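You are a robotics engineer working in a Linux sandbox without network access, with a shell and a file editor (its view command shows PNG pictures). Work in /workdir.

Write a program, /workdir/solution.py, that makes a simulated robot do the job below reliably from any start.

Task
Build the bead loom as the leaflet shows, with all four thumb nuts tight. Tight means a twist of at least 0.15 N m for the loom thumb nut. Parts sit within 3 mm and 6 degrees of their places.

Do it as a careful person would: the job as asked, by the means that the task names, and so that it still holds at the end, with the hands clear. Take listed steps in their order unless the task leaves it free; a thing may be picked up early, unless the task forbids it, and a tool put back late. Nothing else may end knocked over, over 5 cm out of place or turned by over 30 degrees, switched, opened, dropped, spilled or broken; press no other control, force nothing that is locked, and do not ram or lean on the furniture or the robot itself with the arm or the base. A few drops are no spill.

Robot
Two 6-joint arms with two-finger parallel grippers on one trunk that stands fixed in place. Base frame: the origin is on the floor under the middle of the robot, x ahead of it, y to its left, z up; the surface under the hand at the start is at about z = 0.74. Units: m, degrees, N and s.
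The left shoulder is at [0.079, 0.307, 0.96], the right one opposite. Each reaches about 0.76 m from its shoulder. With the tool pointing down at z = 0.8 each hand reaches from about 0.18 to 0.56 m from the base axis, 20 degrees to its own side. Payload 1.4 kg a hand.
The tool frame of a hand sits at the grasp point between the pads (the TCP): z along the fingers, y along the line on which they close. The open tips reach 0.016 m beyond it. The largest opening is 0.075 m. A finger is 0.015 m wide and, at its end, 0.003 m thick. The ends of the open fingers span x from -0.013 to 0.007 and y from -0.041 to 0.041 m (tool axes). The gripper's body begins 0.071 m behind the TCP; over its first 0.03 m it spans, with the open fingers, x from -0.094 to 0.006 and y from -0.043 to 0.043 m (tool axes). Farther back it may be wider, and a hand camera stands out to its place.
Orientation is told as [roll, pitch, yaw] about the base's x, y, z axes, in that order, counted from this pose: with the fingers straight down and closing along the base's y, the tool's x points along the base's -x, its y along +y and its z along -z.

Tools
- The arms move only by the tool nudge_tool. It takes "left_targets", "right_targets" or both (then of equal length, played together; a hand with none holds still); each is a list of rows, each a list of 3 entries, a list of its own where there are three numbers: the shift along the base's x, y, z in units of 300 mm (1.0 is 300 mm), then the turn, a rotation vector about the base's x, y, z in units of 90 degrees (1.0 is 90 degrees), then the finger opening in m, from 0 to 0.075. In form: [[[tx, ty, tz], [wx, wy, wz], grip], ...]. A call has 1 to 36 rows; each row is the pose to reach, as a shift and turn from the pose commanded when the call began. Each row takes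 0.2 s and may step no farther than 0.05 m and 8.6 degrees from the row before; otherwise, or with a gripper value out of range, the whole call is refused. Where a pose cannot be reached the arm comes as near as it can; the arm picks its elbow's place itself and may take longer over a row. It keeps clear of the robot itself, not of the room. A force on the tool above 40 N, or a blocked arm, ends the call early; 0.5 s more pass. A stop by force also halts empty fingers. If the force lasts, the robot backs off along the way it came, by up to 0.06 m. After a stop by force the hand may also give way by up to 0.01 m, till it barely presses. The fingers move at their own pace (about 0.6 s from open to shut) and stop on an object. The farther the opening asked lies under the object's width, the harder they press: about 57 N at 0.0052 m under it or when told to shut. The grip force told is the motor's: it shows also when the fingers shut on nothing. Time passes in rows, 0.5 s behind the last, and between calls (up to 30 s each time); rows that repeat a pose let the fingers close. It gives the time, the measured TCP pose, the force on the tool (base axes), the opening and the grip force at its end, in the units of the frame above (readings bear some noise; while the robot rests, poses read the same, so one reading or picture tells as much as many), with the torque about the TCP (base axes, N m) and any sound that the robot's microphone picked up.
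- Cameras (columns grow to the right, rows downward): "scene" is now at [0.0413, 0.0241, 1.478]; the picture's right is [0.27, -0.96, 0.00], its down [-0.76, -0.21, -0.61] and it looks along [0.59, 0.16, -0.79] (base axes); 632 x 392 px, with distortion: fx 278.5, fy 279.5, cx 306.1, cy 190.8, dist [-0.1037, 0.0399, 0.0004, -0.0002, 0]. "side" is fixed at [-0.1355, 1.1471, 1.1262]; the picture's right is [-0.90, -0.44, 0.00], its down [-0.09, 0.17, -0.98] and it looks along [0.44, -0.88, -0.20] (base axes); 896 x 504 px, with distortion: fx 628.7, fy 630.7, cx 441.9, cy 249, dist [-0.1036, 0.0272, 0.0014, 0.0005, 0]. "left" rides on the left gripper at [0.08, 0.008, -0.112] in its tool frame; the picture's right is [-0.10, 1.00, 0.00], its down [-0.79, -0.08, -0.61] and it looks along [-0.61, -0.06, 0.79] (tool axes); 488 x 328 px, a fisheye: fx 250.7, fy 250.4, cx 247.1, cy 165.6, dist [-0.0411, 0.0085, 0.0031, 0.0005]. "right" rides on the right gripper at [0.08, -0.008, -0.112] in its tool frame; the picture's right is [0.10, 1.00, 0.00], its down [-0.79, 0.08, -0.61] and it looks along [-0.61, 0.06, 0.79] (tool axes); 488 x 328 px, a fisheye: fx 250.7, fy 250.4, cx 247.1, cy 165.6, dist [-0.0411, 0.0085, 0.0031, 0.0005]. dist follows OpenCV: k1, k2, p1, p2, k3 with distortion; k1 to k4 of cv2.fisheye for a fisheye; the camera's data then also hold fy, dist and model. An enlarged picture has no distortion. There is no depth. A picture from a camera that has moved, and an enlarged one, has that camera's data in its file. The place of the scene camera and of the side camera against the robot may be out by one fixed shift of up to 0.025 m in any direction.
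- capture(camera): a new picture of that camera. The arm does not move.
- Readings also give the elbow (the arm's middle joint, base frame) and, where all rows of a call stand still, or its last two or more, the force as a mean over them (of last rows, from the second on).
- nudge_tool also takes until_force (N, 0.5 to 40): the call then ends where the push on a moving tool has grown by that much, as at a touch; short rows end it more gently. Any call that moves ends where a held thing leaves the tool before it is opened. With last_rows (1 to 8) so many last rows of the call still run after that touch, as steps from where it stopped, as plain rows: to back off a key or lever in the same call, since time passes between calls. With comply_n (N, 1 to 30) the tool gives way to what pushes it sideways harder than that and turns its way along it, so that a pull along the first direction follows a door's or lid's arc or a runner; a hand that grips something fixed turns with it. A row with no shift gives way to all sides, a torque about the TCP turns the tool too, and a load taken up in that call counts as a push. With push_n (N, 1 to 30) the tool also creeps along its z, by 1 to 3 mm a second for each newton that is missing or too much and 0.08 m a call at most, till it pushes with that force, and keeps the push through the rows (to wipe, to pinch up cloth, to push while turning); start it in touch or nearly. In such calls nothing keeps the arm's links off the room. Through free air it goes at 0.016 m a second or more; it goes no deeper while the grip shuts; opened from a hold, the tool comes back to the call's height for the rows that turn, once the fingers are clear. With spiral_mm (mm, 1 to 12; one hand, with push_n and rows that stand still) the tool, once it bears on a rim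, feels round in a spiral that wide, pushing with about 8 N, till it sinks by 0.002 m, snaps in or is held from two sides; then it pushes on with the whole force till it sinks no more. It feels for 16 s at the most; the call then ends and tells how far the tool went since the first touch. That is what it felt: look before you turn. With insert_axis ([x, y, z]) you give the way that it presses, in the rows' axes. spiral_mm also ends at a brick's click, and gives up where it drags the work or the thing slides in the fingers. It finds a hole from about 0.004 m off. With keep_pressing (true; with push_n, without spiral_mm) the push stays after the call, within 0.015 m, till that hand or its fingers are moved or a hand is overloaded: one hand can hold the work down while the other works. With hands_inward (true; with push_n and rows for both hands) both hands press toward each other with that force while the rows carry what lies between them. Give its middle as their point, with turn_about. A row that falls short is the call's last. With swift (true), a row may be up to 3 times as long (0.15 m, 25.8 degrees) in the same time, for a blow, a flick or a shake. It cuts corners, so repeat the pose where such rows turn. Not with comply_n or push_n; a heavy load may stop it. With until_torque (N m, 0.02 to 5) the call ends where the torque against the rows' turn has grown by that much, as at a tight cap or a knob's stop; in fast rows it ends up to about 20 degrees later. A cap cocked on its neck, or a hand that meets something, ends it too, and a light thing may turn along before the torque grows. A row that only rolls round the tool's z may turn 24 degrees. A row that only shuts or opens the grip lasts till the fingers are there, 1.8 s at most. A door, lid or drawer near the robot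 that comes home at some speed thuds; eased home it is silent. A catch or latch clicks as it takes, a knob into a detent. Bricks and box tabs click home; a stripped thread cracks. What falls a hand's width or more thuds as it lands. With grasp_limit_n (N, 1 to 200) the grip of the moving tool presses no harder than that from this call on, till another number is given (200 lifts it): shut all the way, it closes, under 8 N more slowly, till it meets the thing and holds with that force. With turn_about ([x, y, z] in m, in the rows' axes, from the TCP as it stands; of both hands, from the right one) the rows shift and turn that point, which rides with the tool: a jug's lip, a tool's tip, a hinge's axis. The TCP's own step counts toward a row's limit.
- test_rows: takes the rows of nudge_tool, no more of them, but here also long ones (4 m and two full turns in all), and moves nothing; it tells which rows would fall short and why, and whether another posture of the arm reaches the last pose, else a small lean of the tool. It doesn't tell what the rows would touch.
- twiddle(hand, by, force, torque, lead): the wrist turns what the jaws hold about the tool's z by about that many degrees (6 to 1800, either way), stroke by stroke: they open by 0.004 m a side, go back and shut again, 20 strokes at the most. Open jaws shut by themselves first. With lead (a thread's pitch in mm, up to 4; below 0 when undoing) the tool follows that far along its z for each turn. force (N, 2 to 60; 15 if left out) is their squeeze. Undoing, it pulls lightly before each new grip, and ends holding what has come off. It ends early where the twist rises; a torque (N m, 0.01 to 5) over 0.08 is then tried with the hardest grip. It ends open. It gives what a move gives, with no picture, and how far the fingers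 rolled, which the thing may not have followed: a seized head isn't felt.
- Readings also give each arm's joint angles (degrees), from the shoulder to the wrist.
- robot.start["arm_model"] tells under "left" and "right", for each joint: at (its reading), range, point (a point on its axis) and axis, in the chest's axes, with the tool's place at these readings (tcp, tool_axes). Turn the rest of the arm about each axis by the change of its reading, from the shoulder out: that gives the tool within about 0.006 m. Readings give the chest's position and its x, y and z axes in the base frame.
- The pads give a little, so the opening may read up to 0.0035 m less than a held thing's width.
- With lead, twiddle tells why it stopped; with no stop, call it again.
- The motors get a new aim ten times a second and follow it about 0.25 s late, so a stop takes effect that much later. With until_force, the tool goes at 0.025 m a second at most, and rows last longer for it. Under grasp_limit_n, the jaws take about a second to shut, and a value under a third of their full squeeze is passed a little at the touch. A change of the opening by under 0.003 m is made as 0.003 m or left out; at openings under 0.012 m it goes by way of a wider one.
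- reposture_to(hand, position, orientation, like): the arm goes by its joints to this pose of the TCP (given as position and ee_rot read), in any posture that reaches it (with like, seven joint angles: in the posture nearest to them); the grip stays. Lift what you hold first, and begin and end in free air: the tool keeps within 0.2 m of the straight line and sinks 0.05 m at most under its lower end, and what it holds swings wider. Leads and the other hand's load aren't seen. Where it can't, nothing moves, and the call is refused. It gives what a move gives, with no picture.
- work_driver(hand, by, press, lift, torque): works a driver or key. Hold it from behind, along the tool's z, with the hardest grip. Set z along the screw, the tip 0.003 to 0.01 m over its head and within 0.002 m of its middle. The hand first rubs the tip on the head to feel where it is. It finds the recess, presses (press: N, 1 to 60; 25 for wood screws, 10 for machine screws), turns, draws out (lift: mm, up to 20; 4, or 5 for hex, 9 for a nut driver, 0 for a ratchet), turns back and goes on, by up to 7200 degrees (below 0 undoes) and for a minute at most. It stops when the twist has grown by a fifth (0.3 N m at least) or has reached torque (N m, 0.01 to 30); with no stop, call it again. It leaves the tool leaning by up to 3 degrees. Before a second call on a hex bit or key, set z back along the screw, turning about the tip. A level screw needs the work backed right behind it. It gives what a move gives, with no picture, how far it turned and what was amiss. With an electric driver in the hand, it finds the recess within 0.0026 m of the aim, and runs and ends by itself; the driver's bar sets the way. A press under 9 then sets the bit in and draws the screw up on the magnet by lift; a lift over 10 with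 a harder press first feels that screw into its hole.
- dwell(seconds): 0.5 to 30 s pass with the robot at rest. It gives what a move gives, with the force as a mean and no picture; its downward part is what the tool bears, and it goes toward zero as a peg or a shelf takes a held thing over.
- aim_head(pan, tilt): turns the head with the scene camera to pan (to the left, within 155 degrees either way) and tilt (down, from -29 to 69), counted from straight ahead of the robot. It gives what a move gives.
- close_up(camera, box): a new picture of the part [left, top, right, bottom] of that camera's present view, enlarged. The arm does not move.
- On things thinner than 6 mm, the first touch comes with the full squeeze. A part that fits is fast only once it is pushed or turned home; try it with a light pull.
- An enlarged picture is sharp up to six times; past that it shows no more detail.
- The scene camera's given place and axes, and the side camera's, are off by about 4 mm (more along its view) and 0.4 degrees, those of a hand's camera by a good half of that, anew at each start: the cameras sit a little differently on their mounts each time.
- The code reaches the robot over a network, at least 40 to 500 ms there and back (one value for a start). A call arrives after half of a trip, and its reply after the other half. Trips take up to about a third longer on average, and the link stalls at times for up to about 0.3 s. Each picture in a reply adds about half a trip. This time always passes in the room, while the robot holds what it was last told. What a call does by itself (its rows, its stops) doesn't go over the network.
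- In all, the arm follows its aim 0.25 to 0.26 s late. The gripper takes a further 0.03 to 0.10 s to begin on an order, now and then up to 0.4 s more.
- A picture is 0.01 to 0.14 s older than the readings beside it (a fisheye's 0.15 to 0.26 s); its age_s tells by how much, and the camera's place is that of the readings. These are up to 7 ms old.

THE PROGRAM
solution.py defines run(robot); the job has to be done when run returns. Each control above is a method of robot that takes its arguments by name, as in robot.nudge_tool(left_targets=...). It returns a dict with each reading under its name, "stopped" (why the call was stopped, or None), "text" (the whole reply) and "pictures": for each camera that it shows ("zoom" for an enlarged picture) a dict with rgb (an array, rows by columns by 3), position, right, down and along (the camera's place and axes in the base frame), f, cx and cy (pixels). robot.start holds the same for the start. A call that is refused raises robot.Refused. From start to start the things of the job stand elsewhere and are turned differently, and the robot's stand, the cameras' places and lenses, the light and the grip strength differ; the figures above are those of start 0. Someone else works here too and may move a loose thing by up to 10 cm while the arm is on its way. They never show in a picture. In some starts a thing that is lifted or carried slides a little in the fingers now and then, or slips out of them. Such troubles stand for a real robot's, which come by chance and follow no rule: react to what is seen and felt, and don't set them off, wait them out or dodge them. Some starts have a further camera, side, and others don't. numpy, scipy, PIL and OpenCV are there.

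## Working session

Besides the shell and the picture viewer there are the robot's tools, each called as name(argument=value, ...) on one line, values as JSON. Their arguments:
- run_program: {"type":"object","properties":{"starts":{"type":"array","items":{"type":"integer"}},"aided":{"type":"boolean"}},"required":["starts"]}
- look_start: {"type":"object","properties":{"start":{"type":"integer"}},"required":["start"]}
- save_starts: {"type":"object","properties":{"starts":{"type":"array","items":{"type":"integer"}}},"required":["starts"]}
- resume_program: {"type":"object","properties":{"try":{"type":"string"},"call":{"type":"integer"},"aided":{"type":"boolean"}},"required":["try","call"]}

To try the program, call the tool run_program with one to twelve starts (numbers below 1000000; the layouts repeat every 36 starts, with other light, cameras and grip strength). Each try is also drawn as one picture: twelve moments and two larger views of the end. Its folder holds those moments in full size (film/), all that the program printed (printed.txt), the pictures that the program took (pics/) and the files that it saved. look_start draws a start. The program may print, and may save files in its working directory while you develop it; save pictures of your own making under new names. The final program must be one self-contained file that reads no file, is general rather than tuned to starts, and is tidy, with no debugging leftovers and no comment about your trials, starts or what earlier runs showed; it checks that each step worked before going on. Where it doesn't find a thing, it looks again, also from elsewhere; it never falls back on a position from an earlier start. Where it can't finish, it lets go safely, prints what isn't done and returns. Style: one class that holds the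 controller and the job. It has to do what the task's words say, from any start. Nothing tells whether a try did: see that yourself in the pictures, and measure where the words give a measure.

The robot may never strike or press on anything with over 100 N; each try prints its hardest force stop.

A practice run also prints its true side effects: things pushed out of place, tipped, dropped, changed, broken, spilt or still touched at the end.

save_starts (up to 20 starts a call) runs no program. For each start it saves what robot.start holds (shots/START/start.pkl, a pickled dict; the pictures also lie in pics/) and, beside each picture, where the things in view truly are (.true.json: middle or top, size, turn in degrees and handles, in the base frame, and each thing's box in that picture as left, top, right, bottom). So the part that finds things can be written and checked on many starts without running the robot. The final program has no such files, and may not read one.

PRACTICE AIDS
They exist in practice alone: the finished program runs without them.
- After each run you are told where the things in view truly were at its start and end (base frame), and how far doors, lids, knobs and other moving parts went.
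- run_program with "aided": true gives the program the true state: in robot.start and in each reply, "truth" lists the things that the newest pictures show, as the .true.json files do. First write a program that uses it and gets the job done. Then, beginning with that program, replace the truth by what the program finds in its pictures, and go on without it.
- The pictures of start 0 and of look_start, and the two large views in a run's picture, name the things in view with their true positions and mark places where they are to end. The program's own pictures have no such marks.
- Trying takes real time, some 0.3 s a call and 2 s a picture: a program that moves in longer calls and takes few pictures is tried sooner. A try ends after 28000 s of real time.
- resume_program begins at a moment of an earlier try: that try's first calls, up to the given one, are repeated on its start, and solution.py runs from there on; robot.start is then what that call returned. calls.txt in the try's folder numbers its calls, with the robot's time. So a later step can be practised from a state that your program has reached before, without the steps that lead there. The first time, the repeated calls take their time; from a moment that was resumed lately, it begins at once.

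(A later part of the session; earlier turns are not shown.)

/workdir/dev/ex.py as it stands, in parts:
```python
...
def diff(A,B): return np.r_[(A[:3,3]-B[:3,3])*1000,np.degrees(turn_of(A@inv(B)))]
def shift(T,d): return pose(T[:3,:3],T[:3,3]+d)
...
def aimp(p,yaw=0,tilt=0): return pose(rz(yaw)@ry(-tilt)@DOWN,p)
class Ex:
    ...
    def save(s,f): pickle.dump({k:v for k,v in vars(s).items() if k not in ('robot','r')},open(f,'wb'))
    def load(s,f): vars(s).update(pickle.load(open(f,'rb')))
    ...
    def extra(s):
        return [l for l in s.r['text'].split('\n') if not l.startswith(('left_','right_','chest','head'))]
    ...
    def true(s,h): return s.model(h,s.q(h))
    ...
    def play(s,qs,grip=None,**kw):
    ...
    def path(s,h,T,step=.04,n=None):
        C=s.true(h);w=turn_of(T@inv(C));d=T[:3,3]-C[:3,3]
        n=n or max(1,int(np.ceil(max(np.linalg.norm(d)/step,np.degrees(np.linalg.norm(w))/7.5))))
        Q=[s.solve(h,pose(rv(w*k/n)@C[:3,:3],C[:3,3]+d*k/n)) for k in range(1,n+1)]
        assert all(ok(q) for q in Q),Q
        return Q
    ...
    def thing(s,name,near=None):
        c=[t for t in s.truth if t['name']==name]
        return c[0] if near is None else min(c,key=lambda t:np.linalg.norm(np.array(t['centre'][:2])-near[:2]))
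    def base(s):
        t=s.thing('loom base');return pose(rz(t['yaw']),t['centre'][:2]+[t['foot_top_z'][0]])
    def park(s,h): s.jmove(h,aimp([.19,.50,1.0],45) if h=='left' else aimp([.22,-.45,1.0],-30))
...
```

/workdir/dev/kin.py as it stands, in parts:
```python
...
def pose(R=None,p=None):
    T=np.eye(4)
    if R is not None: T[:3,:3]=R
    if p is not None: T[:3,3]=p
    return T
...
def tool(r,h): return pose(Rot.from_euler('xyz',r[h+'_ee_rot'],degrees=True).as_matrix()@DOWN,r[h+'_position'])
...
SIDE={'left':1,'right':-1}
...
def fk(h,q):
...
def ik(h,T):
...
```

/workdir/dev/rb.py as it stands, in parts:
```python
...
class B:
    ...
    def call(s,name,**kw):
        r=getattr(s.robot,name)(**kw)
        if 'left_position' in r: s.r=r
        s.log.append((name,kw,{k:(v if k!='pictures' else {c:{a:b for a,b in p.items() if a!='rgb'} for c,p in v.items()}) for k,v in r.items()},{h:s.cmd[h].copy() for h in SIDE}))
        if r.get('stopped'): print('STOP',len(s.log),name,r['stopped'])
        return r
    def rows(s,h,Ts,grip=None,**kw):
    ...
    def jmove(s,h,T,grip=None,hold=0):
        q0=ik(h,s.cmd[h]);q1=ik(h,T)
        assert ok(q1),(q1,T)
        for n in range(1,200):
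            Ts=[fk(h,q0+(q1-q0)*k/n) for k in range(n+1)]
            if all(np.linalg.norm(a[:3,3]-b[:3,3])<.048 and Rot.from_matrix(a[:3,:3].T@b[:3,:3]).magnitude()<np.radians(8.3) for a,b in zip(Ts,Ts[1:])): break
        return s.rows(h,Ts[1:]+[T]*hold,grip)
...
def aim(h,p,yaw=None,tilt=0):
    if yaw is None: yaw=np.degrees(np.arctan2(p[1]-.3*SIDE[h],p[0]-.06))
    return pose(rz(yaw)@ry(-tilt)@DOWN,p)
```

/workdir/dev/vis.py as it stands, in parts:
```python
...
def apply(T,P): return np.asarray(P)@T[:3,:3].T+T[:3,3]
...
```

View /workdir/tmp/a.png

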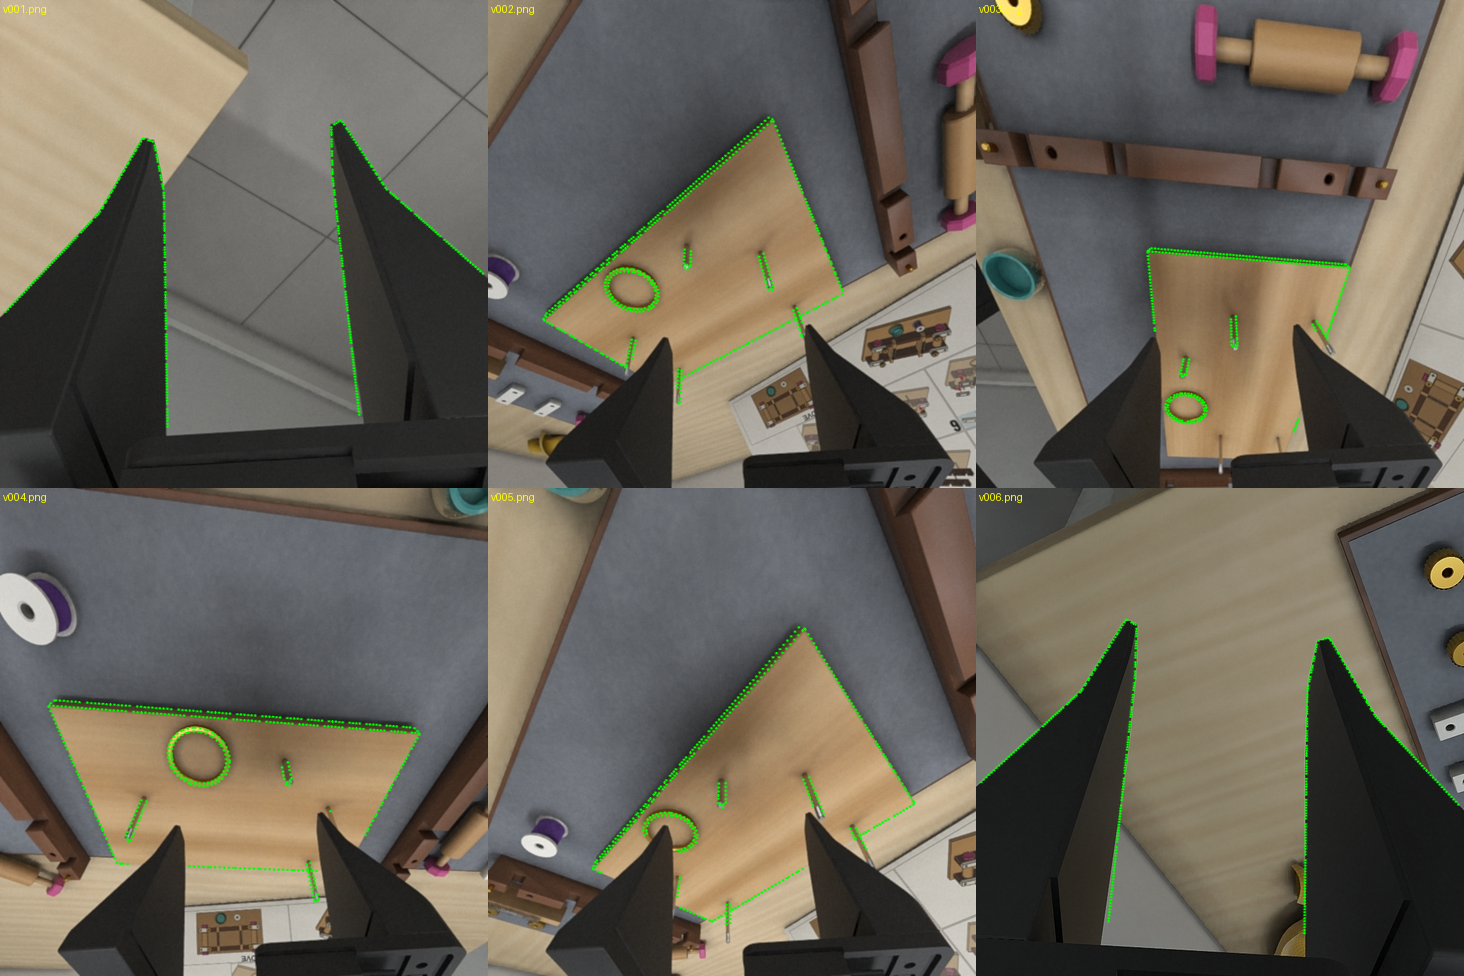

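```bash
cd /workdir; cat > solution.py <<'E'
import sys
sys.path.insert(0,'/workdir/dev')
from rb import *
def run(robot):
    np.set_printoptions(precision=2,suppress=True,linewidth=200)
    b=B(robot);h='left';T=aim(h,[.45,.12,.86],-20);b.jmove(h,T);q0=ik(h,T)
    def rep(tag):
        M=tool(b.r,h);qc=ik(h,b.cmd[h])
        print(tag,b.r['t'],'cmd',qc-q0,'err',ik(h,M)-qc,'mm',(M[:3,3]-b.cmd[h][:3,3])*1000,b.r['left_wrist_force'])
    rep('arrive')
    for k in range(3): b.call('dwell',seconds=.5+k);rep('dwell')
    for k in range(3): b.rows(h,[T]);rep('still')
    for a in list(np.arange(1,8)*.15)+list(1.05-np.arange(1,10)*.15):
        b.rows(h,[fk(h,q0+a*np.array([1,1,-1,1,1,1]))]);rep('stair')
    for n in (1,5,15):
      for sg in (1,-1):
        C=b.cmd[h].copy()
        b.rows(h,[pose(C[:3,:3],C[:3,3]+np.array([0,0,sg*.015*k/n])) for k in range(1,n+1)]);rep(f'z{sg} in {n}')
        b.call('dwell',seconds=.5);rep('dwell');b.call('dwell',seconds=1);rep('dwell')
E
```

```text
(no output)
```

run_program(starts=[0,9])

```text
start 0: the program ran to its end; ended at 64 s after 41 calls; force stops 0; side effects: none; picture: runs/009_start0/film.png
truly, at the start (base frame, m): loom base middle [0.513, -0.018, 0.788], turned -90.0 degrees; side rail middle [0.463, 0.194, 0.772], turned 0.0 degrees; warp roller middle [0.528, 0.252, 0.764], turned -90.0 degrees; spring comb middle [0.301, 0.24, 0.76], turned -178.0 degrees; side rail middle [0.476, -0.229, 0.772], turned -175.0 degrees; warp roller middle [0.627, -0.315, 0.761], turned -50.0 degrees; spring comb middle [0.377, -0.288, 0.77], turned -90.0 degrees; bearing block middle [0.541, 0.413, 0.746], turned 92.0 degrees; bearing block middle [0.587, 0.343, 0.756], turned -162.0 degrees; bearing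 block middle [0.47, -0.364, 0.756], turned -90.0 degrees; bearing block middle [0.526, -0.364, 0.756], turned -90.0 degrees; thread spool middle [0.365, -0.146, 0.766], turned -11.0 degrees; seed bead dish middle [0.288, 0.098, 0.75], turned -58.0 degrees; loom thumb nut middle [0.345, 0.352, 0.757], turned -59.0 degrees; loom thumb nut middle [0.358, 0.262, 0.757], turned 79.0 degrees; loom thumb nut middle [0.353, -0.358, 0.757], turned 0.0 degrees
truly, at the end (base frame, m): loom base middle [0.513, -0.018, 0.788], turned -90.0 degrees; side rail middle [0.463, 0.194, 0.772], turned 0.0 degrees; warp roller middle [0.528, 0.252, 0.764], turned -90.0 degrees; spring comb middle [0.301, 0.24, 0.76], turned -178.0 degrees; side rail middle [0.476, -0.229, 0.772], turned -175.0 degrees; warp roller middle [0.627, -0.315, 0.761], turned -50.0 degrees; spring comb middle [0.377, -0.288, 0.77], turned -90.0 degrees; bearing block middle [0.541, 0.413, 0.746], turned 92.0 degrees; bearing block middle [0.587, 0.343, 0.756], turned -162.0 degrees; bearing block middle [0.47, -0.364, 0.756], turned -90.0 degrees; bearing block middle [0.526, -0.364, 0.756], turned -90.0 degrees; thread spool middle [0.365, -0.146, 0.766], turned -11.0 degrees; seed bead dish middle [0.288, 0.098, 0.75], turned -58.0 degrees; loom thumb nut middle [0.345, 0.352, 0.757], turned -59.0 degrees; loom thumb nut middle [0.358, 0.262, 0.757], turned 79.0 degrees; loom thumb nut middle [0.353, -0.358, 0.757], turned 0.0 degrees
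23  0.29] mm [-0.26  1.49 -3.03] [-3.3, 1.7, -0.6]
stair 30.4 cmd [-0.3 -0.3  0.3 -0.3 -0.3 -0.3] err [ 0.27  0.54 -0.15  0.11  0.28  0.33] mm [ 0.49  2.67 -3.25] [0.4, -0.1, 1.2]
z1 in 1 31.5 cmd [-0.3 -0.7 -2.4  2.8 -0.3 -0.3] err [ 0.13  0.23  0.76 -0.59  0.29  0.27] mm [-0.51  1.97 -4.85] [0.8, 0.0, -0.7]
dwell 32.9 cmd [-0.3 -0.7 -2.4  2.8 -0.3 -0.3] err [ 0.12  0.3   0.7  -0.6   0.29  0.28] mm [-0.31  1.87 -5.15] [-1.0, -0.8, 0.3]
dwell 34.8 cmd [-0.3 -0.7 -2.4  2.8 -0.3 -0.3] err [ 0.11  0.31  0.65 -0.57  0.29  0.29] mm [-0.31  1.77 -5.05] [0.6, 0.3, -0.7]
z-1 in 1 36.0 cmd [-0.3 -0.3  0.3 -0.3 -0.3 -0.3] err [ 0.12 -0.15 -0.07  0.11  0.23  0.28] mm [0.69 1.17 1.35] [1.2, 0.3, 1.1]
dwell 37.4 cmd [-0.3 -0.3  0.3 -0.3 -0.3 -0.3] err [ 0.11 -0.13 -0.09  0.12  0.23  0.29] mm [0.69 1.07 1.35] [1.0, 0.4, 0.2]
dwell 39.3 cmd [-0.3 -0.3  0.3 -0.3 -0.3 -0.3] err [ 0.11 -0.13 -0.07  0.1   0.23  0.29] mm [0.69 1.07 1.25] [0.9, -0.3, -0.1]
z1 in 5 41.1 cmd [-0.3 -0.7 -2.4  2.8 -0.3 -0.3] err [ 0.06  0.17  0.54 -0.51  0.31  0.24] mm [-0.01  1.27 -3.55] [-0.4, 0.7, -1.1]
dwell 42.5 cmd [-0.3 -0.7 -2.4  2.8 -0.3 -0.3] err [ 0.06  0.09  0.62 -0.61  0.22  0.24] mm [ 0.09  0.97 -3.35] [0.5, -0.1, -1.0]
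dwell 44.5 cmd [-0.3 -0.7 -2.4  2.8 -0.3 -0.3] err [ 0.07  0.22  0.4  -0.43  0.21  0.23] mm [ 0.09  0.97 -3.35] [0.4, -0.2, 0.0]
z-1 in 5 46.3 cmd [-0.3 -0.3  0.3 -0.3 -0.3 -0.3] err [ 0.01 -0.11 -0.13  0.14  0.23  0.19] mm [0.49 0.47 1.35] [1.0, 0.2, -0.8]
dwell 47.7 cmd [-0.3 -0.3  0.3 -0.3 -0.3 -0.3] err [ 0.03 -0.12 -0.11  0.13  0.23  0.17] mm [0.49 0.57 1.35] [0.4, -0.2, 0.1]
dwell 49.6 cmd [-0.3 -0.3  0.3 -0.3 -0.3 -0.3] err [ 0.02 -0.15 -0.06  0.1   0.23  0.18] mm [0.39 0.57 1.35] [1.2, -0.6, 0.1]
z1 in 15 53.5 cmd [-0.3 -0.7 -2.4  2.8 -0.3 -0.3] err [ 0.    0.23  0.52 -0.55  0.21  0.2 ] mm [-0.11  0.57 -3.95] [-0.7, -0.7, -0.3]
dwell 54.9 cmd [-0.3 -0.7 -2.4  2.8 -0.3 -0.3] err [-0.02  0.22  0.45 -0.47  0.31  0.22] mm [-0.11  0.67 -3.55] [-1.7, 0.1, -0.3]
dwell 56.7 cmd [-0.3 -0.7 -2.4  2.8 -0.3 -0.3] err [ 0.02  0.23  0.42 -0.46  0.21  0.18] mm [-0.01  0.67 -3.55] [-0.2, 0.4, -0.5]
z-1 in 15 60.6 cmd [-0.3 -0.3  0.3 -0.3 -0.3 -0.3] err [ 0.03 -0.16  0.13 -0.07  0.23  0.17] mm [0.29 0.67 0.65] [-0.3, -0.7, 1.0]
dwell 62.0 cmd [-0.3 -0.3  0.3 -0.3 -0.3 -0.3] err [ 0.01 -0.21  0.17 -0.06  0.23  0.19] mm [0.09 0.57 0.85] [0.2, -0.2, 0.8]
dwell 63.9 cmd [-0.3 -0.3  0.3 -0.3 -0.3 -0.3] err [ 0.01 -0.21  0.17 -0.06  0.23  0.19] mm [0.09 0.57 0.85] [-0.1, -0.4, 0.0]

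start 9: the program ran to its end; ended at 51 s after 41 calls; force stops 0; side effects: none; picture: runs/009_start9/film.png
truly, at the start (base frame, m): loom base middle [0.563, 0.032, 0.788], turned -90.0 degrees; side rail middle [0.513, 0.244, 0.772], turned 0.0 degrees; warp roller middle [0.578, 0.302, 0.764], turned -90.0 degrees; spring comb middle [0.336, 0.269, 0.76], turned 166.0 degrees; side rail middle [0.513, -0.18, 0.772], turned 0.0 degrees; warp roller middle [0.641, -0.237, 0.763], turned 96.0 degrees; spring comb middle [0.427, -0.238, 0.77], turned -90.0 degrees; bearing block middle [0.516, 0.458, 0.746], turned -42.0 degrees; bearing block middle [0.599, 0.433, 0.75], turned 1.0 degrees; bearing block middle [0.557, -0.304, 0.756], turned 95.0 degrees; bearing block middle [0.61, -0.327, 0.756], turned -67.0 degrees; thread spool middle [0.408, -0.123, 0.766], turned -90.0 degrees; seed bead dish middle [0.357, 0.162, 0.758], turned -27.0 degrees; loom thumb nut middle [0.418, 0.19, 0.757], turned 169.0 degrees; loom thumb nut middle [0.451, 0.433, 0.747], turned 97.0 degrees; loom thumb nut middle [0.403, -0.308, 0.757], turned 0.0 degrees
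truly, at the end (base frame, m): loom base middle [0.563, 0.032, 0.788], turned -90.0 degrees; side rail middle [0.513, 0.244, 0.772], turned 0.0 degrees; warp roller middle [0.578, 0.302, 0.764], turned -90.0 degrees; spring comb middle [0.336, 0.269, 0.76], turned 166.0 degrees; side rail middle [0.513, -0.18, 0.772], turned 0.0 degrees; warp roller middle [0.641, -0.237, 0.763], turned 96.0 degrees; spring comb middle [0.427, -0.238, 0.77], turned -90.0 degrees; bearing block middle [0.516, 0.458, 0.746], turned -42.0 degrees; bearing block middle [0.599, 0.433, 0.75], turned 1.0 degrees; bearing block middle [0.557, -0.304, 0.756], turned 95.0 degrees; bearing block middle [0.61, -0.327, 0.756], turned -67.0 degrees; thread spool middle [0.408, -0.123, 0.766], turned -90.0 degrees; seed bead dish middle [0.357, 0.162, 0.758], turned -27.0 degrees; loom thumb nut middle [0.418, 0.19, 0.757], turned 169.0 degrees; loom thumb nut middle [0.451, 0.433, 0.747], turned 97.0 degrees; loom thumb nut middle [0.403, -0.308, 0.757], turned 0.0 degrees
 0.34  0.47] mm [ 0.44  1.59 -1.73] [2.1, -0.5, -0.4]
stair 23.5 cmd [-0.3 -0.3  0.3 -0.3 -0.3 -0.3] err [ 0.18  0.49 -0.66  0.66  0.19  0.12] mm [ 0.29  1.87 -0.65] [2.7, -1.7, 0.7]
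z1 in 1 24.3 cmd [-0.3 -0.7 -2.4  2.8 -0.3 -0.3] err [ 0.21  0.52 -0.46  0.32  0.19 -0.01] mm [ 0.79  1.97 -1.85] [-1.9, 1.1, -1.0]
dwell 25.3 cmd [-0.3 -0.7 -2.4  2.8 -0.3 -0.3] err [ 0.19  0.55 -0.52  0.37  0.19  0.01] mm [ 0.79  1.77 -1.75] [-1.3, 0.1, -0.7]
dwell 26.9 cmd [-0.3 -0.7 -2.4  2.8 -0.3 -0.3] err [ 0.19  0.57 -0.59  0.41  0.19  0.01] mm [ 0.89  1.77 -1.65] [-1.2, 0.2, -0.6]
z-1 in 1 27.6 cmd [-0.3 -0.3  0.3 -0.3 -0.3 -0.3] err [ 0.13  0.41 -0.77  0.76  0.19  0.07] mm [0.39 1.47 0.45] [1.6, -0.4, 1.3]
dwell 28.7 cmd [-0.3 -0.3  0.3 -0.3 -0.3 -0.3] err [ 0.14  0.36 -0.73  0.77  0.19  0.06] mm [0.29 1.57 0.65] [1.4, -0.8, 0.6]
dwell 30.2 cmd [-0.3 -0.3  0.3 -0.3 -0.3 -0.3] err [ 0.14  0.49 -0.93  0.93  0.19  0.06] mm [0.29 1.57 0.55] [1.3, 0.2, 0.3]
z1 in 5 31.8 cmd [-0.3 -0.7 -2.4  2.8 -0.3 -0.3] err [ 0.14  0.52 -0.53  0.39  0.19  0.06] mm [ 0.59  1.47 -1.55] [0.2, 1.1, -0.6]
dwell 32.9 cmd [-0.3 -0.7 -2.4  2.8 -0.3 -0.3] err [ 0.14  0.52 -0.55  0.42  0.19  0.06] mm [ 0.59  1.47 -1.45] [-1.5, 0.7, -0.5]
dwell 34.4 cmd [-0.3 -0.7 -2.4  2.8 -0.3 -0.3] err [ 0.15  0.55 -0.6   0.44  0.19  0.05] mm [ 0.69  1.47 -1.45] [-0.8, 0.6, 0.3]
z-1 in 5 36.0 cmd [-0.3 -0.3  0.3 -0.3 -0.3 -0.3] err [ 0.12  0.5  -1.08  0.87  0.2   0.08] mm [1.09 1.07 0.95] [0.0, 0.5, -0.4]
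dwell 37.0 cmd [-0.3 -0.3  0.3 -0.3 -0.3 -0.3] err [ 0.12  0.5  -1.1   0.89  0.2   0.08] mm [1.09 1.07 1.05] [0.9, -0.2, 0.9]
dwell 38.5 cmd [-0.3 -0.3  0.3 -0.3 -0.3 -0.3] err [ 0.12  0.47 -1.05  0.87  0.2   0.08] mm [0.99 1.07 1.05] [0.5, 0.2, 0.4]
z1 in 15 42.1 cmd [-0.3 -0.7 -2.4  2.8 -0.3 -0.3] err [ 0.12  0.49 -0.3   0.31  0.19 -0.02] mm [-0.01  1.57 -2.15] [-1.7, 0.3, -0.2]
dwell 43.2 cmd [-0.3 -0.7 -2.4  2.8 -0.3 -0.3] err [ 0.12  0.49 -0.3   0.31  0.19 -0.02] mm [-0.01  1.57 -2.15] [-0.5, -0.5, -0.3]
dwell 44.7 cmd [-0.3 -0.7 -2.4  2.8 -0.3 -0.3] err [ 0.11  0.53 -0.4   0.36  0.19 -0.01] mm [ 0.09  1.47 -2.05] [-0.7, -0.1, -0.4]
z-1 in 15 48.3 cmd [-0.3 -0.3  0.3 -0.3 -0.3 -0.3] err [ 0.15  0.36 -0.89  0.82  0.2   0.05] mm [0.79 1.47 1.25] [1.6, -0.5, 0.2]
dwell 49.3 cmd [-0.3 -0.3  0.3 -0.3 -0.3 -0.3] err [ 0.09  0.36 -0.89  0.82  0.2   0.01] mm [0.59 1.07 1.25] [0.0, 0.5, 0.5]
dwell 50.9 cmd [-0.3 -0.3  0.3 -0.3 -0.3 -0.3] err [ 0.08  0.34 -0.82  0.78  0.2   0.02] mm [0.49 1.07 1.15] [0.4, 0.0, 0.4]
```

```bash
cd /workdir; cat runs/009_start0/printed.txt; head -24 runs/009_start9/printed.txt
```

```text
arrive 2.5 cmd [ 0. -0.  0. -0.  0. -0.] err [ 0.14 -0.63  0.88 -0.27 -0.2  -0.24] mm [-1.5  1.4  1.1] [-2.6, 0.9, -0.2]
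dwell 3.9 cmd [ 0. -0.  0. -0.  0. -0.] err [-0.02 -0.8   1.09 -0.4  -0.19 -0.28] mm [-2.1  0.4  1.5] [-2.5, 1.3, 0.1]
dwell 6.3 cmd [ 0. -0.  0. -0.  0. -0.] err [-0.03 -0.77  1.   -0.35 -0.19 -0.27] mm [-2.   0.3  1.6] [-2.7, 0.7, -0.8]
dwell 9.7 cmd [ 0. -0.  0. -0.  0. -0.] err [-0.03 -0.73  0.93 -0.32 -0.19 -0.27] mm [-1.9  0.2  1.6] [-2.1, 0.1, -0.8]
still 10.7 cmd [0. 0. 0. 0. 0. 0.] err [-0.03 -0.71  0.87 -0.28 -0.19 -0.27] mm [-1.8  0.2  1.7] [-3.1, 0.6, -1.2]
still 11.8 cmd [0. 0. 0. 0. 0. 0.] err [-0.03 -0.71  0.87 -0.28 -0.19 -0.27] mm [-1.8  0.2  1.7] [-3.1, 0.6, -0.7]
still 12.9 cmd [0. 0. 0. 0. 0. 0.] err [-0.02 -0.68  0.82 -0.26 -0.19 -0.28] mm [-1.7  0.2  1.7] [-2.7, 1.1, 0.3]
stair 13.9 cmd [ 0.15  0.15 -0.15  0.15  0.15  0.15] err [-0.08 -0.43  0.42 -0.24 -0.24 -0.32] mm [-0.64 -0.89  1.42] [-1.0, 0.3, 0.4]
stair 15.0 cmd [ 0.3  0.3 -0.3  0.3  0.3  0.3] err [-0.21 -0.62  0.62 -0.49 -0.19 -0.29] mm [-0.57 -1.78  1.85] [-2.4, 0.5, -0.1]
stair 16.1 cmd [ 0.45  0.45 -0.45  0.45  0.45  0.45] err [-0.17 -0.81  0.92 -0.75 -0.23 -0.03] mm [-0.6  -1.86  1.87] [0.3, -0.1, 0.8]
stair 17.2 cmd [ 0.6  0.6 -0.6  0.6  0.6  0.6] err [-0.28 -0.23  0.27  0.   -0.15 -0.02] mm [-1.82 -1.96  0.69] [-4.0, 2.7, -0.4]
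stair 18.3 cmd [ 0.75  0.75 -0.75  0.75  0.75  0.75] err [-0.12 -0.29  0.03 -0.05 -0.29 -0.08] mm [-0.14 -1.75  1.91] [1.7, -1.2, 0.3]
stair 19.4 cmd [ 0.9  0.9 -0.9  0.9  0.9  0.9] err [-0.17 -0.43  0.14 -0.16 -0.34 -0.22] mm [-0.15 -2.24  2.43] [-1.3, 0.5, 0.0]
stair 20.7 cmd [ 1.05  1.05 -1.05  1.05  1.05  1.05] err [-0.22 -0.66  0.73 -0.44 -0.21 -0.08] mm [-1.26 -1.84  1.75] [-2.2, 0.5, -0.1]
stair 21.7 cmd [ 0.9  0.9 -0.9  0.9  0.9  0.9] err [-0.01 -0.46  0.55 -0.41 -0.15  0.11] mm [-0.25 -0.54  1.03] [0.1, -1.0, 0.8]
stair 22.8 cmd [ 0.75  0.75 -0.75  0.75  0.75  0.75] err [ 0.01 -0.29  0.33 -0.22  0.    0.19] mm [-0.14 -0.05  0.71] [0.8, -0.3, 1.2]
stair 23.9 cmd [ 0.6  0.6 -0.6  0.6  0.6  0.6] err [ 0.11 -0.17  0.24 -0.1   0.15  0.29] mm [0.08 1.14 0.29] [0.2, 0.3, 0.0]
stair 25.0 cmd [ 0.45  0.45 -0.45  0.45  0.45  0.45] err [ 0.17  0.05  0.21 -0.15  0.2   0.23] mm [ 0.3   1.74 -1.23] [-2.5, 1.7, -0.2]
stair 26.0 cmd [ 0.3  0.3 -0.3  0.3  0.3  0.3] err [0.24 0.15 0.08 0.   0.06 0.26] mm [ 0.13  1.82 -1.35] [-0.8, 0.4, -1.1]
stair 27.1 cmd [ 0.15  0.15 -0.15  0.15  0.15  0.15] err [ 0.26  0.28 -0.04  0.13  0.11  0.04] mm [ 0.16  2.41 -1.78] [-0.3, -1.1, -0.4]
stair 28.1 cmd [ 0. -0.  0. -0.  0.  0.] err [ 0.23  0.37 -0.17  0.22  0.27  0.17] mm [ 0.3  2.5 -1.9] [1.3, -0.1, -0.6]
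stair 29.3 cmd [-0.15 -0.15  0.15 -0.15 -0.15 -0.15] err [ 0.11  0.43 -0.01  0.03  0.23  0.29] mm [-0.26  1.49 -3.03] [-3.3, 1.7, -0.6]
stair 30.4 cmd [-0.3 -0.3  0.3 -0.3 -0.3 -0.3] err [ 0.27  0.54 -0.15  0.11  0.28  0.33] mm [ 0.49  2.67 -3.25] [0.4, -0.1, 1.2]
z1 in 1 31.5 cmd [-0.3 -0.7 -2.4  2.8 -0.3 -0.3] err [ 0.13  0.23  0.76 -0.59  0.29  0.27] mm [-0.51  1.97 -4.85] [0.8, 0.0, -0.7]
dwell 32.9 cmd [-0.3 -0.7 -2.4  2.8 -0.3 -0.3] err [ 0.12  0.3   0.7  -0.6   0.29  0.28] mm [-0.31  1.87 -5.15] [-1.0, -0.8, 0.3]
dwell 34.8 cmd [-0.3 -0.7 -2.4  2.8 -0.3 -0.3] err [ 0.11  0.31  0.65 -0.57  0.29  0.29] mm [-0.31  1.77 -5.05] [0.6, 0.3, -0.7]
z-1 in 1 36.0 cmd [-0.3 -0.3  0.3 -0.3 -0.3 -0.3] err [ 0.12 -0.15 -0.07  0.11  0.23  0.28] mm [0.69 1.17 1.35] [1.2, 0.3, 1.1]
dwell 37.4 cmd [-0.3 -0.3  0.3 -0.3 -0.3 -0.3] err [ 0.11 -0.13 -0.09  0.12  0.23  0.29] mm [0.69 1.07 1.35] [1.0, 0.4, 0.2]
dwell 39.3 cmd [-0.3 -0.3  0.3 -0.3 -0.3 -0.3] err [ 0.11 -0.13 -0.07  0.1   0.23  0.29] mm [0.69 1.07 1.25] [0.9, -0.3, -0.1]
z1 in 5 41.1 cmd [-0.3 -0.7 -2.4  2.8 -0.3 -0.3] err [ 0.06  0.17  0.54 -0.51  0.31  0.24] mm [-0.01  1.27 -3.55] [-0.4, 0.7, -1.1]
dwell 42.5 cmd [-0.3 -0.7 -2.4  2.8 -0.3 -0.3] err [ 0.06  0.09  0.62 -0.61  0.22  0.24] mm [ 0.09  0.97 -3.35] [0.5, -0.1, -1.0]
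dwell 44.5 cmd [-0.3 -0.7 -2.4  2.8 -0.3 -0.3] err [ 0.07  0.22  0.4  -0.43  0.21  0.23] mm [ 0.09  0.97 -3.35] [0.4, -0.2, 0.0]
z-1 in 5 46.3 cmd [-0.3 -0.3  0.3 -0.3 -0.3 -0.3] err [ 0.01 -0.11 -0.13  0.14  0.23  0.19] mm [0.49 0.47 1.35] [1.0, 0.2, -0.8]
dwell 47.7 cmd [-0.3 -0.3  0.3 -0.3 -0.3 -0.3] err [ 0.03 -0.12 -0.11  0.13  0.23  0.17] mm [0.49 0.57 1.35] [0.4, -0.2, 0.1]
dwell 49.6 cmd [-0.3 -0.3  0.3 -0.3 -0.3 -0.3] err [ 0.02 -0.15 -0.06  0.1   0.23  0.18] mm [0.39 0.57 1.35] [1.2, -0.6, 0.1]
z1 in 15 53.5 cmd [-0.3 -0.7 -2.4  2.8 -0.3 -0.3] err [ 0.    0.23  0.52 -0.55  0.21  0.2 ] mm [-0.11  0.57 -3.95] [-0.7, -0.7, -0.3]
dwell 54.9 cmd [-0.3 -0.7 -2.4  2.8 -0.3 -0.3] err [-0.02  0.22  0.45 -0.47  0.31  0.22] mm [-0.11  0.67 -3.55] [-1.7, 0.1, -0.3]
dwell 56.7 cmd [-0.3 -0.7 -2.4  2.8 -0.3 -0.3] err [ 0.02  0.23  0.42 -0.46  0.21  0.18] mm [-0.01  0.67 -3.55] [-0.2, 0.4, -0.5]
z-1 in 15 60.6 cmd [-0.3 -0.3  0.3 -0.3 -0.3 -0.3] err [ 0.03 -0.16  0.13 -0.07  0.23  0.17] mm [0.29 0.67 0.65] [-0.3, -0.7, 1.0]
dwell 62.0 cmd [-0.3 -0.3  0.3 -0.3 -0.3 -0.3] err [ 0.01 -0.21  0.17 -0.06  0.23  0.19] mm [0.09 0.57 0.85] [0.2, -0.2, 0.8]
dwell 63.9 cmd [-0.3 -0.3  0.3 -0.3 -0.3 -0.3] err [ 0.01 -0.21  0.17 -0.06  0.23  0.19] mm [0.09 0.57 0.85] [-0.1, -0.4, 0.0]
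arrive 2.6 cmd [ 0. -0.  0. -0.  0. -0.] err [ 0.05 -0.98  1.51 -0.94 -0.07  0.05] mm [-1.3  0.7  0.8] [0.0, 0.3, -0.2]
dwell 3.6 cmd [ 0. -0.  0. -0.  0. -0.] err [-0.11 -0.97  1.52 -0.96 -0.07  0.11] mm [-1.8 -0.4  0.7] [-1.4, 0.9, -0.6]
dwell 5.7 cmd [ 0. -0.  0. -0.  0. -0.] err [-0.11 -0.94  1.47 -0.94 -0.07  0.1 ] mm [-1.7 -0.4  0.7] [-0.9, 2.5, 0.2]
dwell 8.8 cmd [ 0. -0.  0. -0.  0. -0.] err [-0.11 -0.94  1.47 -0.94 -0.07  0.1 ] mm [-1.7 -0.4  0.7] [-0.3, 0.9, 0.6]
still 9.5 cmd [0. 0. 0. 0. 0. 0.] err [-0.1  -0.92  1.43 -0.92 -0.07  0.1 ] mm [-1.6 -0.4  0.7] [-1.9, 1.1, 0.2]
still 10.3 cmd [0. 0. 0. 0. 0. 0.] err [-0.1  -0.92  1.43 -0.92 -0.07  0.1 ] mm [-1.6 -0.4  0.7] [-1.4, 0.3, 0.5]
still 11.1 cmd [0. 0. 0. 0. 0. 0.] err [-0.1  -0.92  1.43 -0.92 -0.07  0.1 ] mm [-1.6 -0.4  0.7] [-1.4, -0.4, 0.3]
stair 11.8 cmd [ 0.15  0.15 -0.15  0.15  0.15  0.15] err [-0.17 -0.72  1.18 -0.71 -0.14  0.17] mm [-1.94 -1.09  0.32] [-2.8, 1.4, 0.0]
stair 12.7 cmd [ 0.3  0.3 -0.3  0.3  0.3  0.3] err [-0.18 -0.91  1.4  -0.98 -0.28 -0.12] mm [-1.67 -1.58  0.75] [-1.1, 0.9, -0.6]
stair 13.6 cmd [ 0.45  0.45 -0.45  0.45  0.45  0.45] err [-0.19 -0.78  0.83 -0.5  -0.35 -0.11] mm [-1.4  -1.96  2.17] [1.9, -0.1, -0.6]
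stair 14.4 cmd [ 0.6  0.6 -0.6  0.6  0.6  0.6] err [-0.19 -0.56  0.77 -0.29 -0.34 -0.21] mm [-2.22 -1.46  0.99] [-4.8, 1.5, -0.7]
stair 15.1 cmd [ 0.75  0.75 -0.75  0.75  0.75  0.75] err [-0.22 -0.49  0.59 -0.4  -0.29 -0.18] mm [-1.14 -2.05  1.11] [0.8, 0.1, -0.6]
stair 15.9 cmd [ 0.9  0.9 -0.9  0.9  0.9  0.9] err [-0.14 -0.39  0.2   0.05 -0.26 -0.36] mm [-1.05 -1.24  2.13] [-2.0, 0.8, 0.2]
stair 16.7 cmd [ 1.05  1.05 -1.05  1.05  1.05  1.05] err [-0.32 -0.49  0.64 -0.21 -0.14  0.02] mm [-2.26 -2.04  1.05] [-1.3, -0.1, 0.4]
stair 17.4 cmd [ 0.9  0.9 -0.9  0.9  0.9  0.9] err [-0.   -0.29  0.37 -0.01 -0.09  0.1 ] mm [-1.25  0.16  0.73] [-1.2, 1.2, 0.0]
stair 18.2 cmd [ 0.75  0.75 -0.75  0.75  0.75  0.75] err [ 0.09 -0.19 -0.12  0.03  0.01  0.11] mm [0.96 0.25 1.81] [4.5, -1.8, 0.1]
stair 19.0 cmd [ 0.6  0.6 -0.6  0.6  0.6  0.6] err [ 0.02 -0.01 -0.04  0.12  0.25 -0.02] mm [0.08 0.94 0.29] [3.1, -0.7, -0.4]
stair 19.7 cmd [ 0.45  0.45 -0.45  0.45  0.45  0.45] err [ 0.07  0.2  -0.25  0.38  0.39  0.23] mm [-0.1   1.64 -0.23] [1.4, -0.6, 0.3]
stair 20.5 cmd [ 0.3  0.3 -0.3  0.3  0.3  0.3] err [ 0.12  0.22  0.05 -0.12  0.26  0.18] mm [ 0.53  1.42 -1.85] [3.2, -1.6, 0.2]
stair 21.2 cmd [ 0.15  0.15 -0.15  0.15  0.15  0.15] err [ 0.23  0.37 -0.41  0.52  0.2   0.17] mm [ 0.06  2.31 -0.78] [-1.5, 1.1, 0.1]
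stair 22.0 cmd [ 0. -0.  0. -0.  0.  0.] err [ 0.19  0.37 -0.13  0.17  0.27  0.31] mm [ 0.1  2.1 -2.1] [-3.4, 1.7, -1.1]
stair 22.8 cmd [-0.15 -0.15  0.15 -0.15 -0.15 -0.15] err [ 0.13  0.31 -0.13  0.08  0.34  0.47] mm [ 0.44  1.59 -1.73] [2.1, -0.5, -0.4]
stair 23.5 cmd [-0.3 -0.3  0.3 -0.3 -0.3 -0.3] err [ 0.18  0.49 -0.66  0.66  0.19  0.12] mm [ 0.29  1.87 -0.65] [2.7, -1.7, 0.7]
z1 in 1 24.3 cmd [-0.3 -0.7 -2.4  2.8 -0.3 -0.3] err [ 0.21  0.52 -0.46  0.32  0.19 -0.01] mm [ 0.79  1.97 -1.85] [-1.9, 1.1, -1.0]
```

```bash
cd /workdir
cat > solution.py <<'E'
import sys
sys.path.insert(0,'/workdir/dev')
from ex import *
def run(robot):
    s=Ex(robot);s.load('/workdir/runs/008_start0/state.pkl');Tb=s.base()
    G={h:aimp(apply(Tb,np.array([-94*SIDE[h],-10,45])*MM),0,15) for h in SIDE}
    for h in SIDE: s.jmove(h,shift(G[h],[0,0,.07]),grip=.04)
    def both(d,n,**kw):
        s.play({h:s.path(h,shift(G[h],d),n=n) for h in SIDE},**kw)
        print(d,[(diff(s.true(h),G[h])[:3],s.r[h+'_wrist_force'],s.r[h+'_grip_width']) for h in SIDE],s.extra())
    both([0,0,0],4);both([0,0,0],1)
    both([0,0,0],4,grip=0.)
    s.call('capture',camera='scene');print(s.thing('loom base'))
    both([-.02,.012,0],4);s.call('capture',camera='scene');print(s.thing('loom base'))
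    both([-.02,.012,.02],4);s.call('capture',camera='scene');print(s.thing('loom base'))
    both([-.07,.045,.02],6);s.call('capture',camera='side');print(s.thing('loom base'))
    both([-.07,.045,0],4);both([-.07,.045,0],2,grip=.04);both([-.07,.045,.09],4)
    for h in SIDE: s.park(h)
    s.call('capture',camera='scene');print(s.thing('loom base'));s.save('state.pkl');print('calls',s.n)
E
```

```text
(no output)
```

resume_program(try="008_start0", call=27, aided=true)

```text
start 0: the program ran to its end; ended at 86 s after 18 calls; force stops 0; side effects: none; picture: runs/010_start0/film.png
truly, at the start (base frame, m): loom base middle [0.513, -0.018, 0.788], turned -90.0 degrees; side rail middle [0.463, 0.194, 0.772], turned 0.0 degrees; warp roller middle [0.528, 0.252, 0.764], turned -90.0 degrees; spring comb middle [0.301, 0.24, 0.76], turned -178.0 degrees; side rail middle [0.476, -0.229, 0.772], turned -175.0 degrees; warp roller middle [0.627, -0.315, 0.761], turned -50.0 degrees; spring comb middle [0.377, -0.288, 0.77], turned -90.0 degrees; bearing block middle [0.541, 0.413, 0.746], turned 92.0 degrees; bearing block middle [0.587, 0.343, 0.756], turned -162.0 degrees; bearing block middle [0.47, -0.364, 0.756], turned -90.0 degrees; bearing block middle [0.526, -0.364, 0.756], turned -90.0 degrees; thread spool middle [0.365, -0.146, 0.766], turned -11.0 degrees; seed bead dish middle [0.288, 0.098, 0.75], turned -58.0 degrees; loom thumb nut middle [0.345, 0.352, 0.757], turned -59.0 degrees; loom thumb nut middle [0.358, 0.262, 0.757], turned 79.0 degrees; loom thumb nut middle [0.353, -0.358, 0.757], turned 0.0 degrees
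truly, at the end (base frame, m): loom base middle [0.444, 0.026, 0.788], turned -89.0 degrees; side rail middle [0.463, 0.194, 0.772], turned 0.0 degrees; warp roller middle [0.528, 0.252, 0.764], turned -90.0 degrees; spring comb middle [0.301, 0.24, 0.76], turned -178.0 degrees; side rail middle [0.476, -0.229, 0.772], turned -175.0 degrees; warp roller middle [0.627, -0.315, 0.761], turned -50.0 degrees; spring comb middle [0.377, -0.288, 0.77], turned -90.0 degrees; bearing block middle [0.541, 0.413, 0.746], turned 92.0 degrees; bearing block middle [0.587, 0.343, 0.756], turned -162.0 degrees; bearing block middle [0.47, -0.364, 0.756], turned -90.0 degrees; bearing block middle [0.526, -0.364, 0.756], turned -90.0 degrees; thread spool middle [0.349, -0.143, 0.766], turned 7.0 degrees; seed bead dish middle [0.288, 0.098, 0.75], turned -58.0 degrees; loom thumb nut middle [0.345, 0.352, 0.757], turned -59.0 degrees; loom thumb nut middle [0.358, 0.262, 0.757], turned 79.0 degrees; loom thumb nut middle [0.353, -0.358, 0.757], turned 0.0 degrees
ght joints allow a turn about the tool's z of: [90.0, -140.0]"]
{'name': 'loom base', 'centre': [0.513, -0.017, 0.788], 'size': [0.3, 0.184, 0.076], 'yaw': -90.0, 'tilt': 0, 'foot_top_z': [0.75, 0.826]}
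[-0.02, 0.012, 0] [(array([-12.73,   8.97,  -1.78]), [3.1, -1.8, -0.1], 0.0042), (array([-17.53,  10.2 ,  -3.04]), [1.8, 1.3, 0.3], 0.0042)] ['t: 68.0', "left joints allow a turn about the tool's z of: [150.0, -90.0]", "right joints allow a turn about the tool's z of: [90.0, -150.0]"]
{'name': 'loom base', 'centre': [0.499, -0.009, 0.788], 'size': [0.3, 0.184, 0.076], 'yaw': -91.0, 'tilt': 0, 'foot_top_z': [0.75, 0.826]}
[-0.02, 0.012, 0.02] [(array([-27.8 ,  13.76,  10.51]), [0.7, -0.2, -3.8], 0.0042), (array([-32.08,  12.77,   9.71]), [-0.5, 0.8, -4.2], 0.0042)] ['t: 70.3', "left joints allow a turn about the tool's z of: [150.0, -90.0]", "right joints allow a turn about the tool's z of: [90.0, -150.0]"]
{'name': 'loom base', 'centre': [0.483, -0.005, 0.799], 'size': [0.3, 0.184, 0.076], 'yaw': -91.0, 'tilt': 3, 'foot_top_z': [0.757, 0.842]}
[-0.07, 0.045, 0.02] [(array([-69.77,  43.91,  24.68]), [4.1, -3.4, -3.6], 0.0042), (array([-70.07,  43.23,  23.41]), [1.1, 1.6, -2.6], 0.0042)] ['t: 72.9', "left joints allow a turn about the tool's z of: [150.0, -90.0]", "right joints allow a turn about the tool's z of: [90.0, -150.0]"]
{'name': 'loom base', 'centre': [0.443, 0.025, 0.814], 'size': [0.3, 0.184, 0.076], 'yaw': -90.0, 'tilt': 1, 'foot_top_z': [0.773, 0.854]}
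[-0.07, 0.045, 0] [(array([-70.33,  44.66,   5.19]), [0.1, -0.6, -1.9], 0.0042), (array([-68.6 ,  44.95,   5.54]), [-0.6, 0.2, -3.3], 0.0042)] ['t: 75.1', "left joints allow a turn about the tool's z of: [150.0, -90.0]", "right joints allow a turn about the tool's z of: [80.0, -150.0]"]
[-0.07, 0.045, 0] [(array([-69.84,  46.56,   4.4 ]), [0.9, -0.8, 0.3], 0.0403), (array([-62.89,  45.43,   5.81]), [1.2, -0.1, 0.5], 0.0403)] ['t: 76.4', "left joints allow a turn about the tool's z of: [150.0, -90.0]", "right joints allow a turn about the tool's z of: [80.0, -150.0]"]
[-0.07, 0.045, 0.09] [(array([-72.35,  47.19,  84.04]), [0.3, 0.1, -1.2], 0.0403), (array([-68.03,  44.33,  85.81]), [-0.7, -0.2, -1.2], 0.0403)] ['t: 78.0', "left joints allow a turn about the tool's z of: [150.0, -90.0]", "right joints allow a turn about the tool's z of: [80.0, -150.0]"]
{'name': 'loom base', 'centre': [0.444, 0.026, 0.788], 'size': [0.3, 0.184, 0.076], 'yaw': -89.0, 'tilt': 0, 'foot_top_z': [0.75, 0.826]}
calls 45
```

```bash
cd /workdir; head -5 runs/010_start0/printed.txt | cut -c1-400
```

```text
[0, 0, 0] [(array([ 1.4 , -3.29,  1.65]), [4.4, -1.6, 0.4], 0.04), (array([2.12, 1.65, 2.04]), [-1.0, -0.3, 0.3], 0.04)] ['t: 63.1', "left joints allow a turn about the tool's z of: [150.0, -90.0]", "right joints allow a turn about the tool's z of: [90.0, -140.0]"]
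[0, 0, 0] [(array([ 1.1 ,  1.45, -1.51]), [-0.6, 0.3, -0.9], 0.04), (array([-0.31,  0.17, -2.23]), [0.6, 1.2, 0.5], 0.04)] ['t: 64.2', "left joints allow a turn about the tool's z of: [150.0, -90.0]", "right joints allow a turn about the tool's z of: [90.0, -140.0]"]
[0, 0, 0] [(array([ 0.1 , -0.04, -2.15]), [1.2, -0.3, 0.4], 0.0042), (array([-0.93, -0.52, -3.52]), [-0.2, 1.2, -0.2], 0.0042)] ['t: 65.8', "left joints allow a turn about the tool's z of: [150.0, -90.0]", "right joints allow a turn about the tool's z of: [90.0, -140.0]"]
{'name': 'loom base', 'centre': [0.513, -0.017, 0.788], 'size': [0.3, 0.184, 0.076], 'yaw': -90.0, 'tilt': 0, 'foot_top_z': [0.75, 0.826]}
[-0.02, 0.012, 0] [(array([-12.73,   8.97,  -1.78]), [3.1, -1.8, -0.1], 0.0042), (array([-17.53,  10.2 ,  -3.04]), [1.8, 1.3, 0.3], 0.0042)] ['t: 68.0', "left joints allow a turn about the tool's z of: [150.0, -90.0]", "right joints allow a turn about the tool's z of: [90.0, -150.0]"]
```

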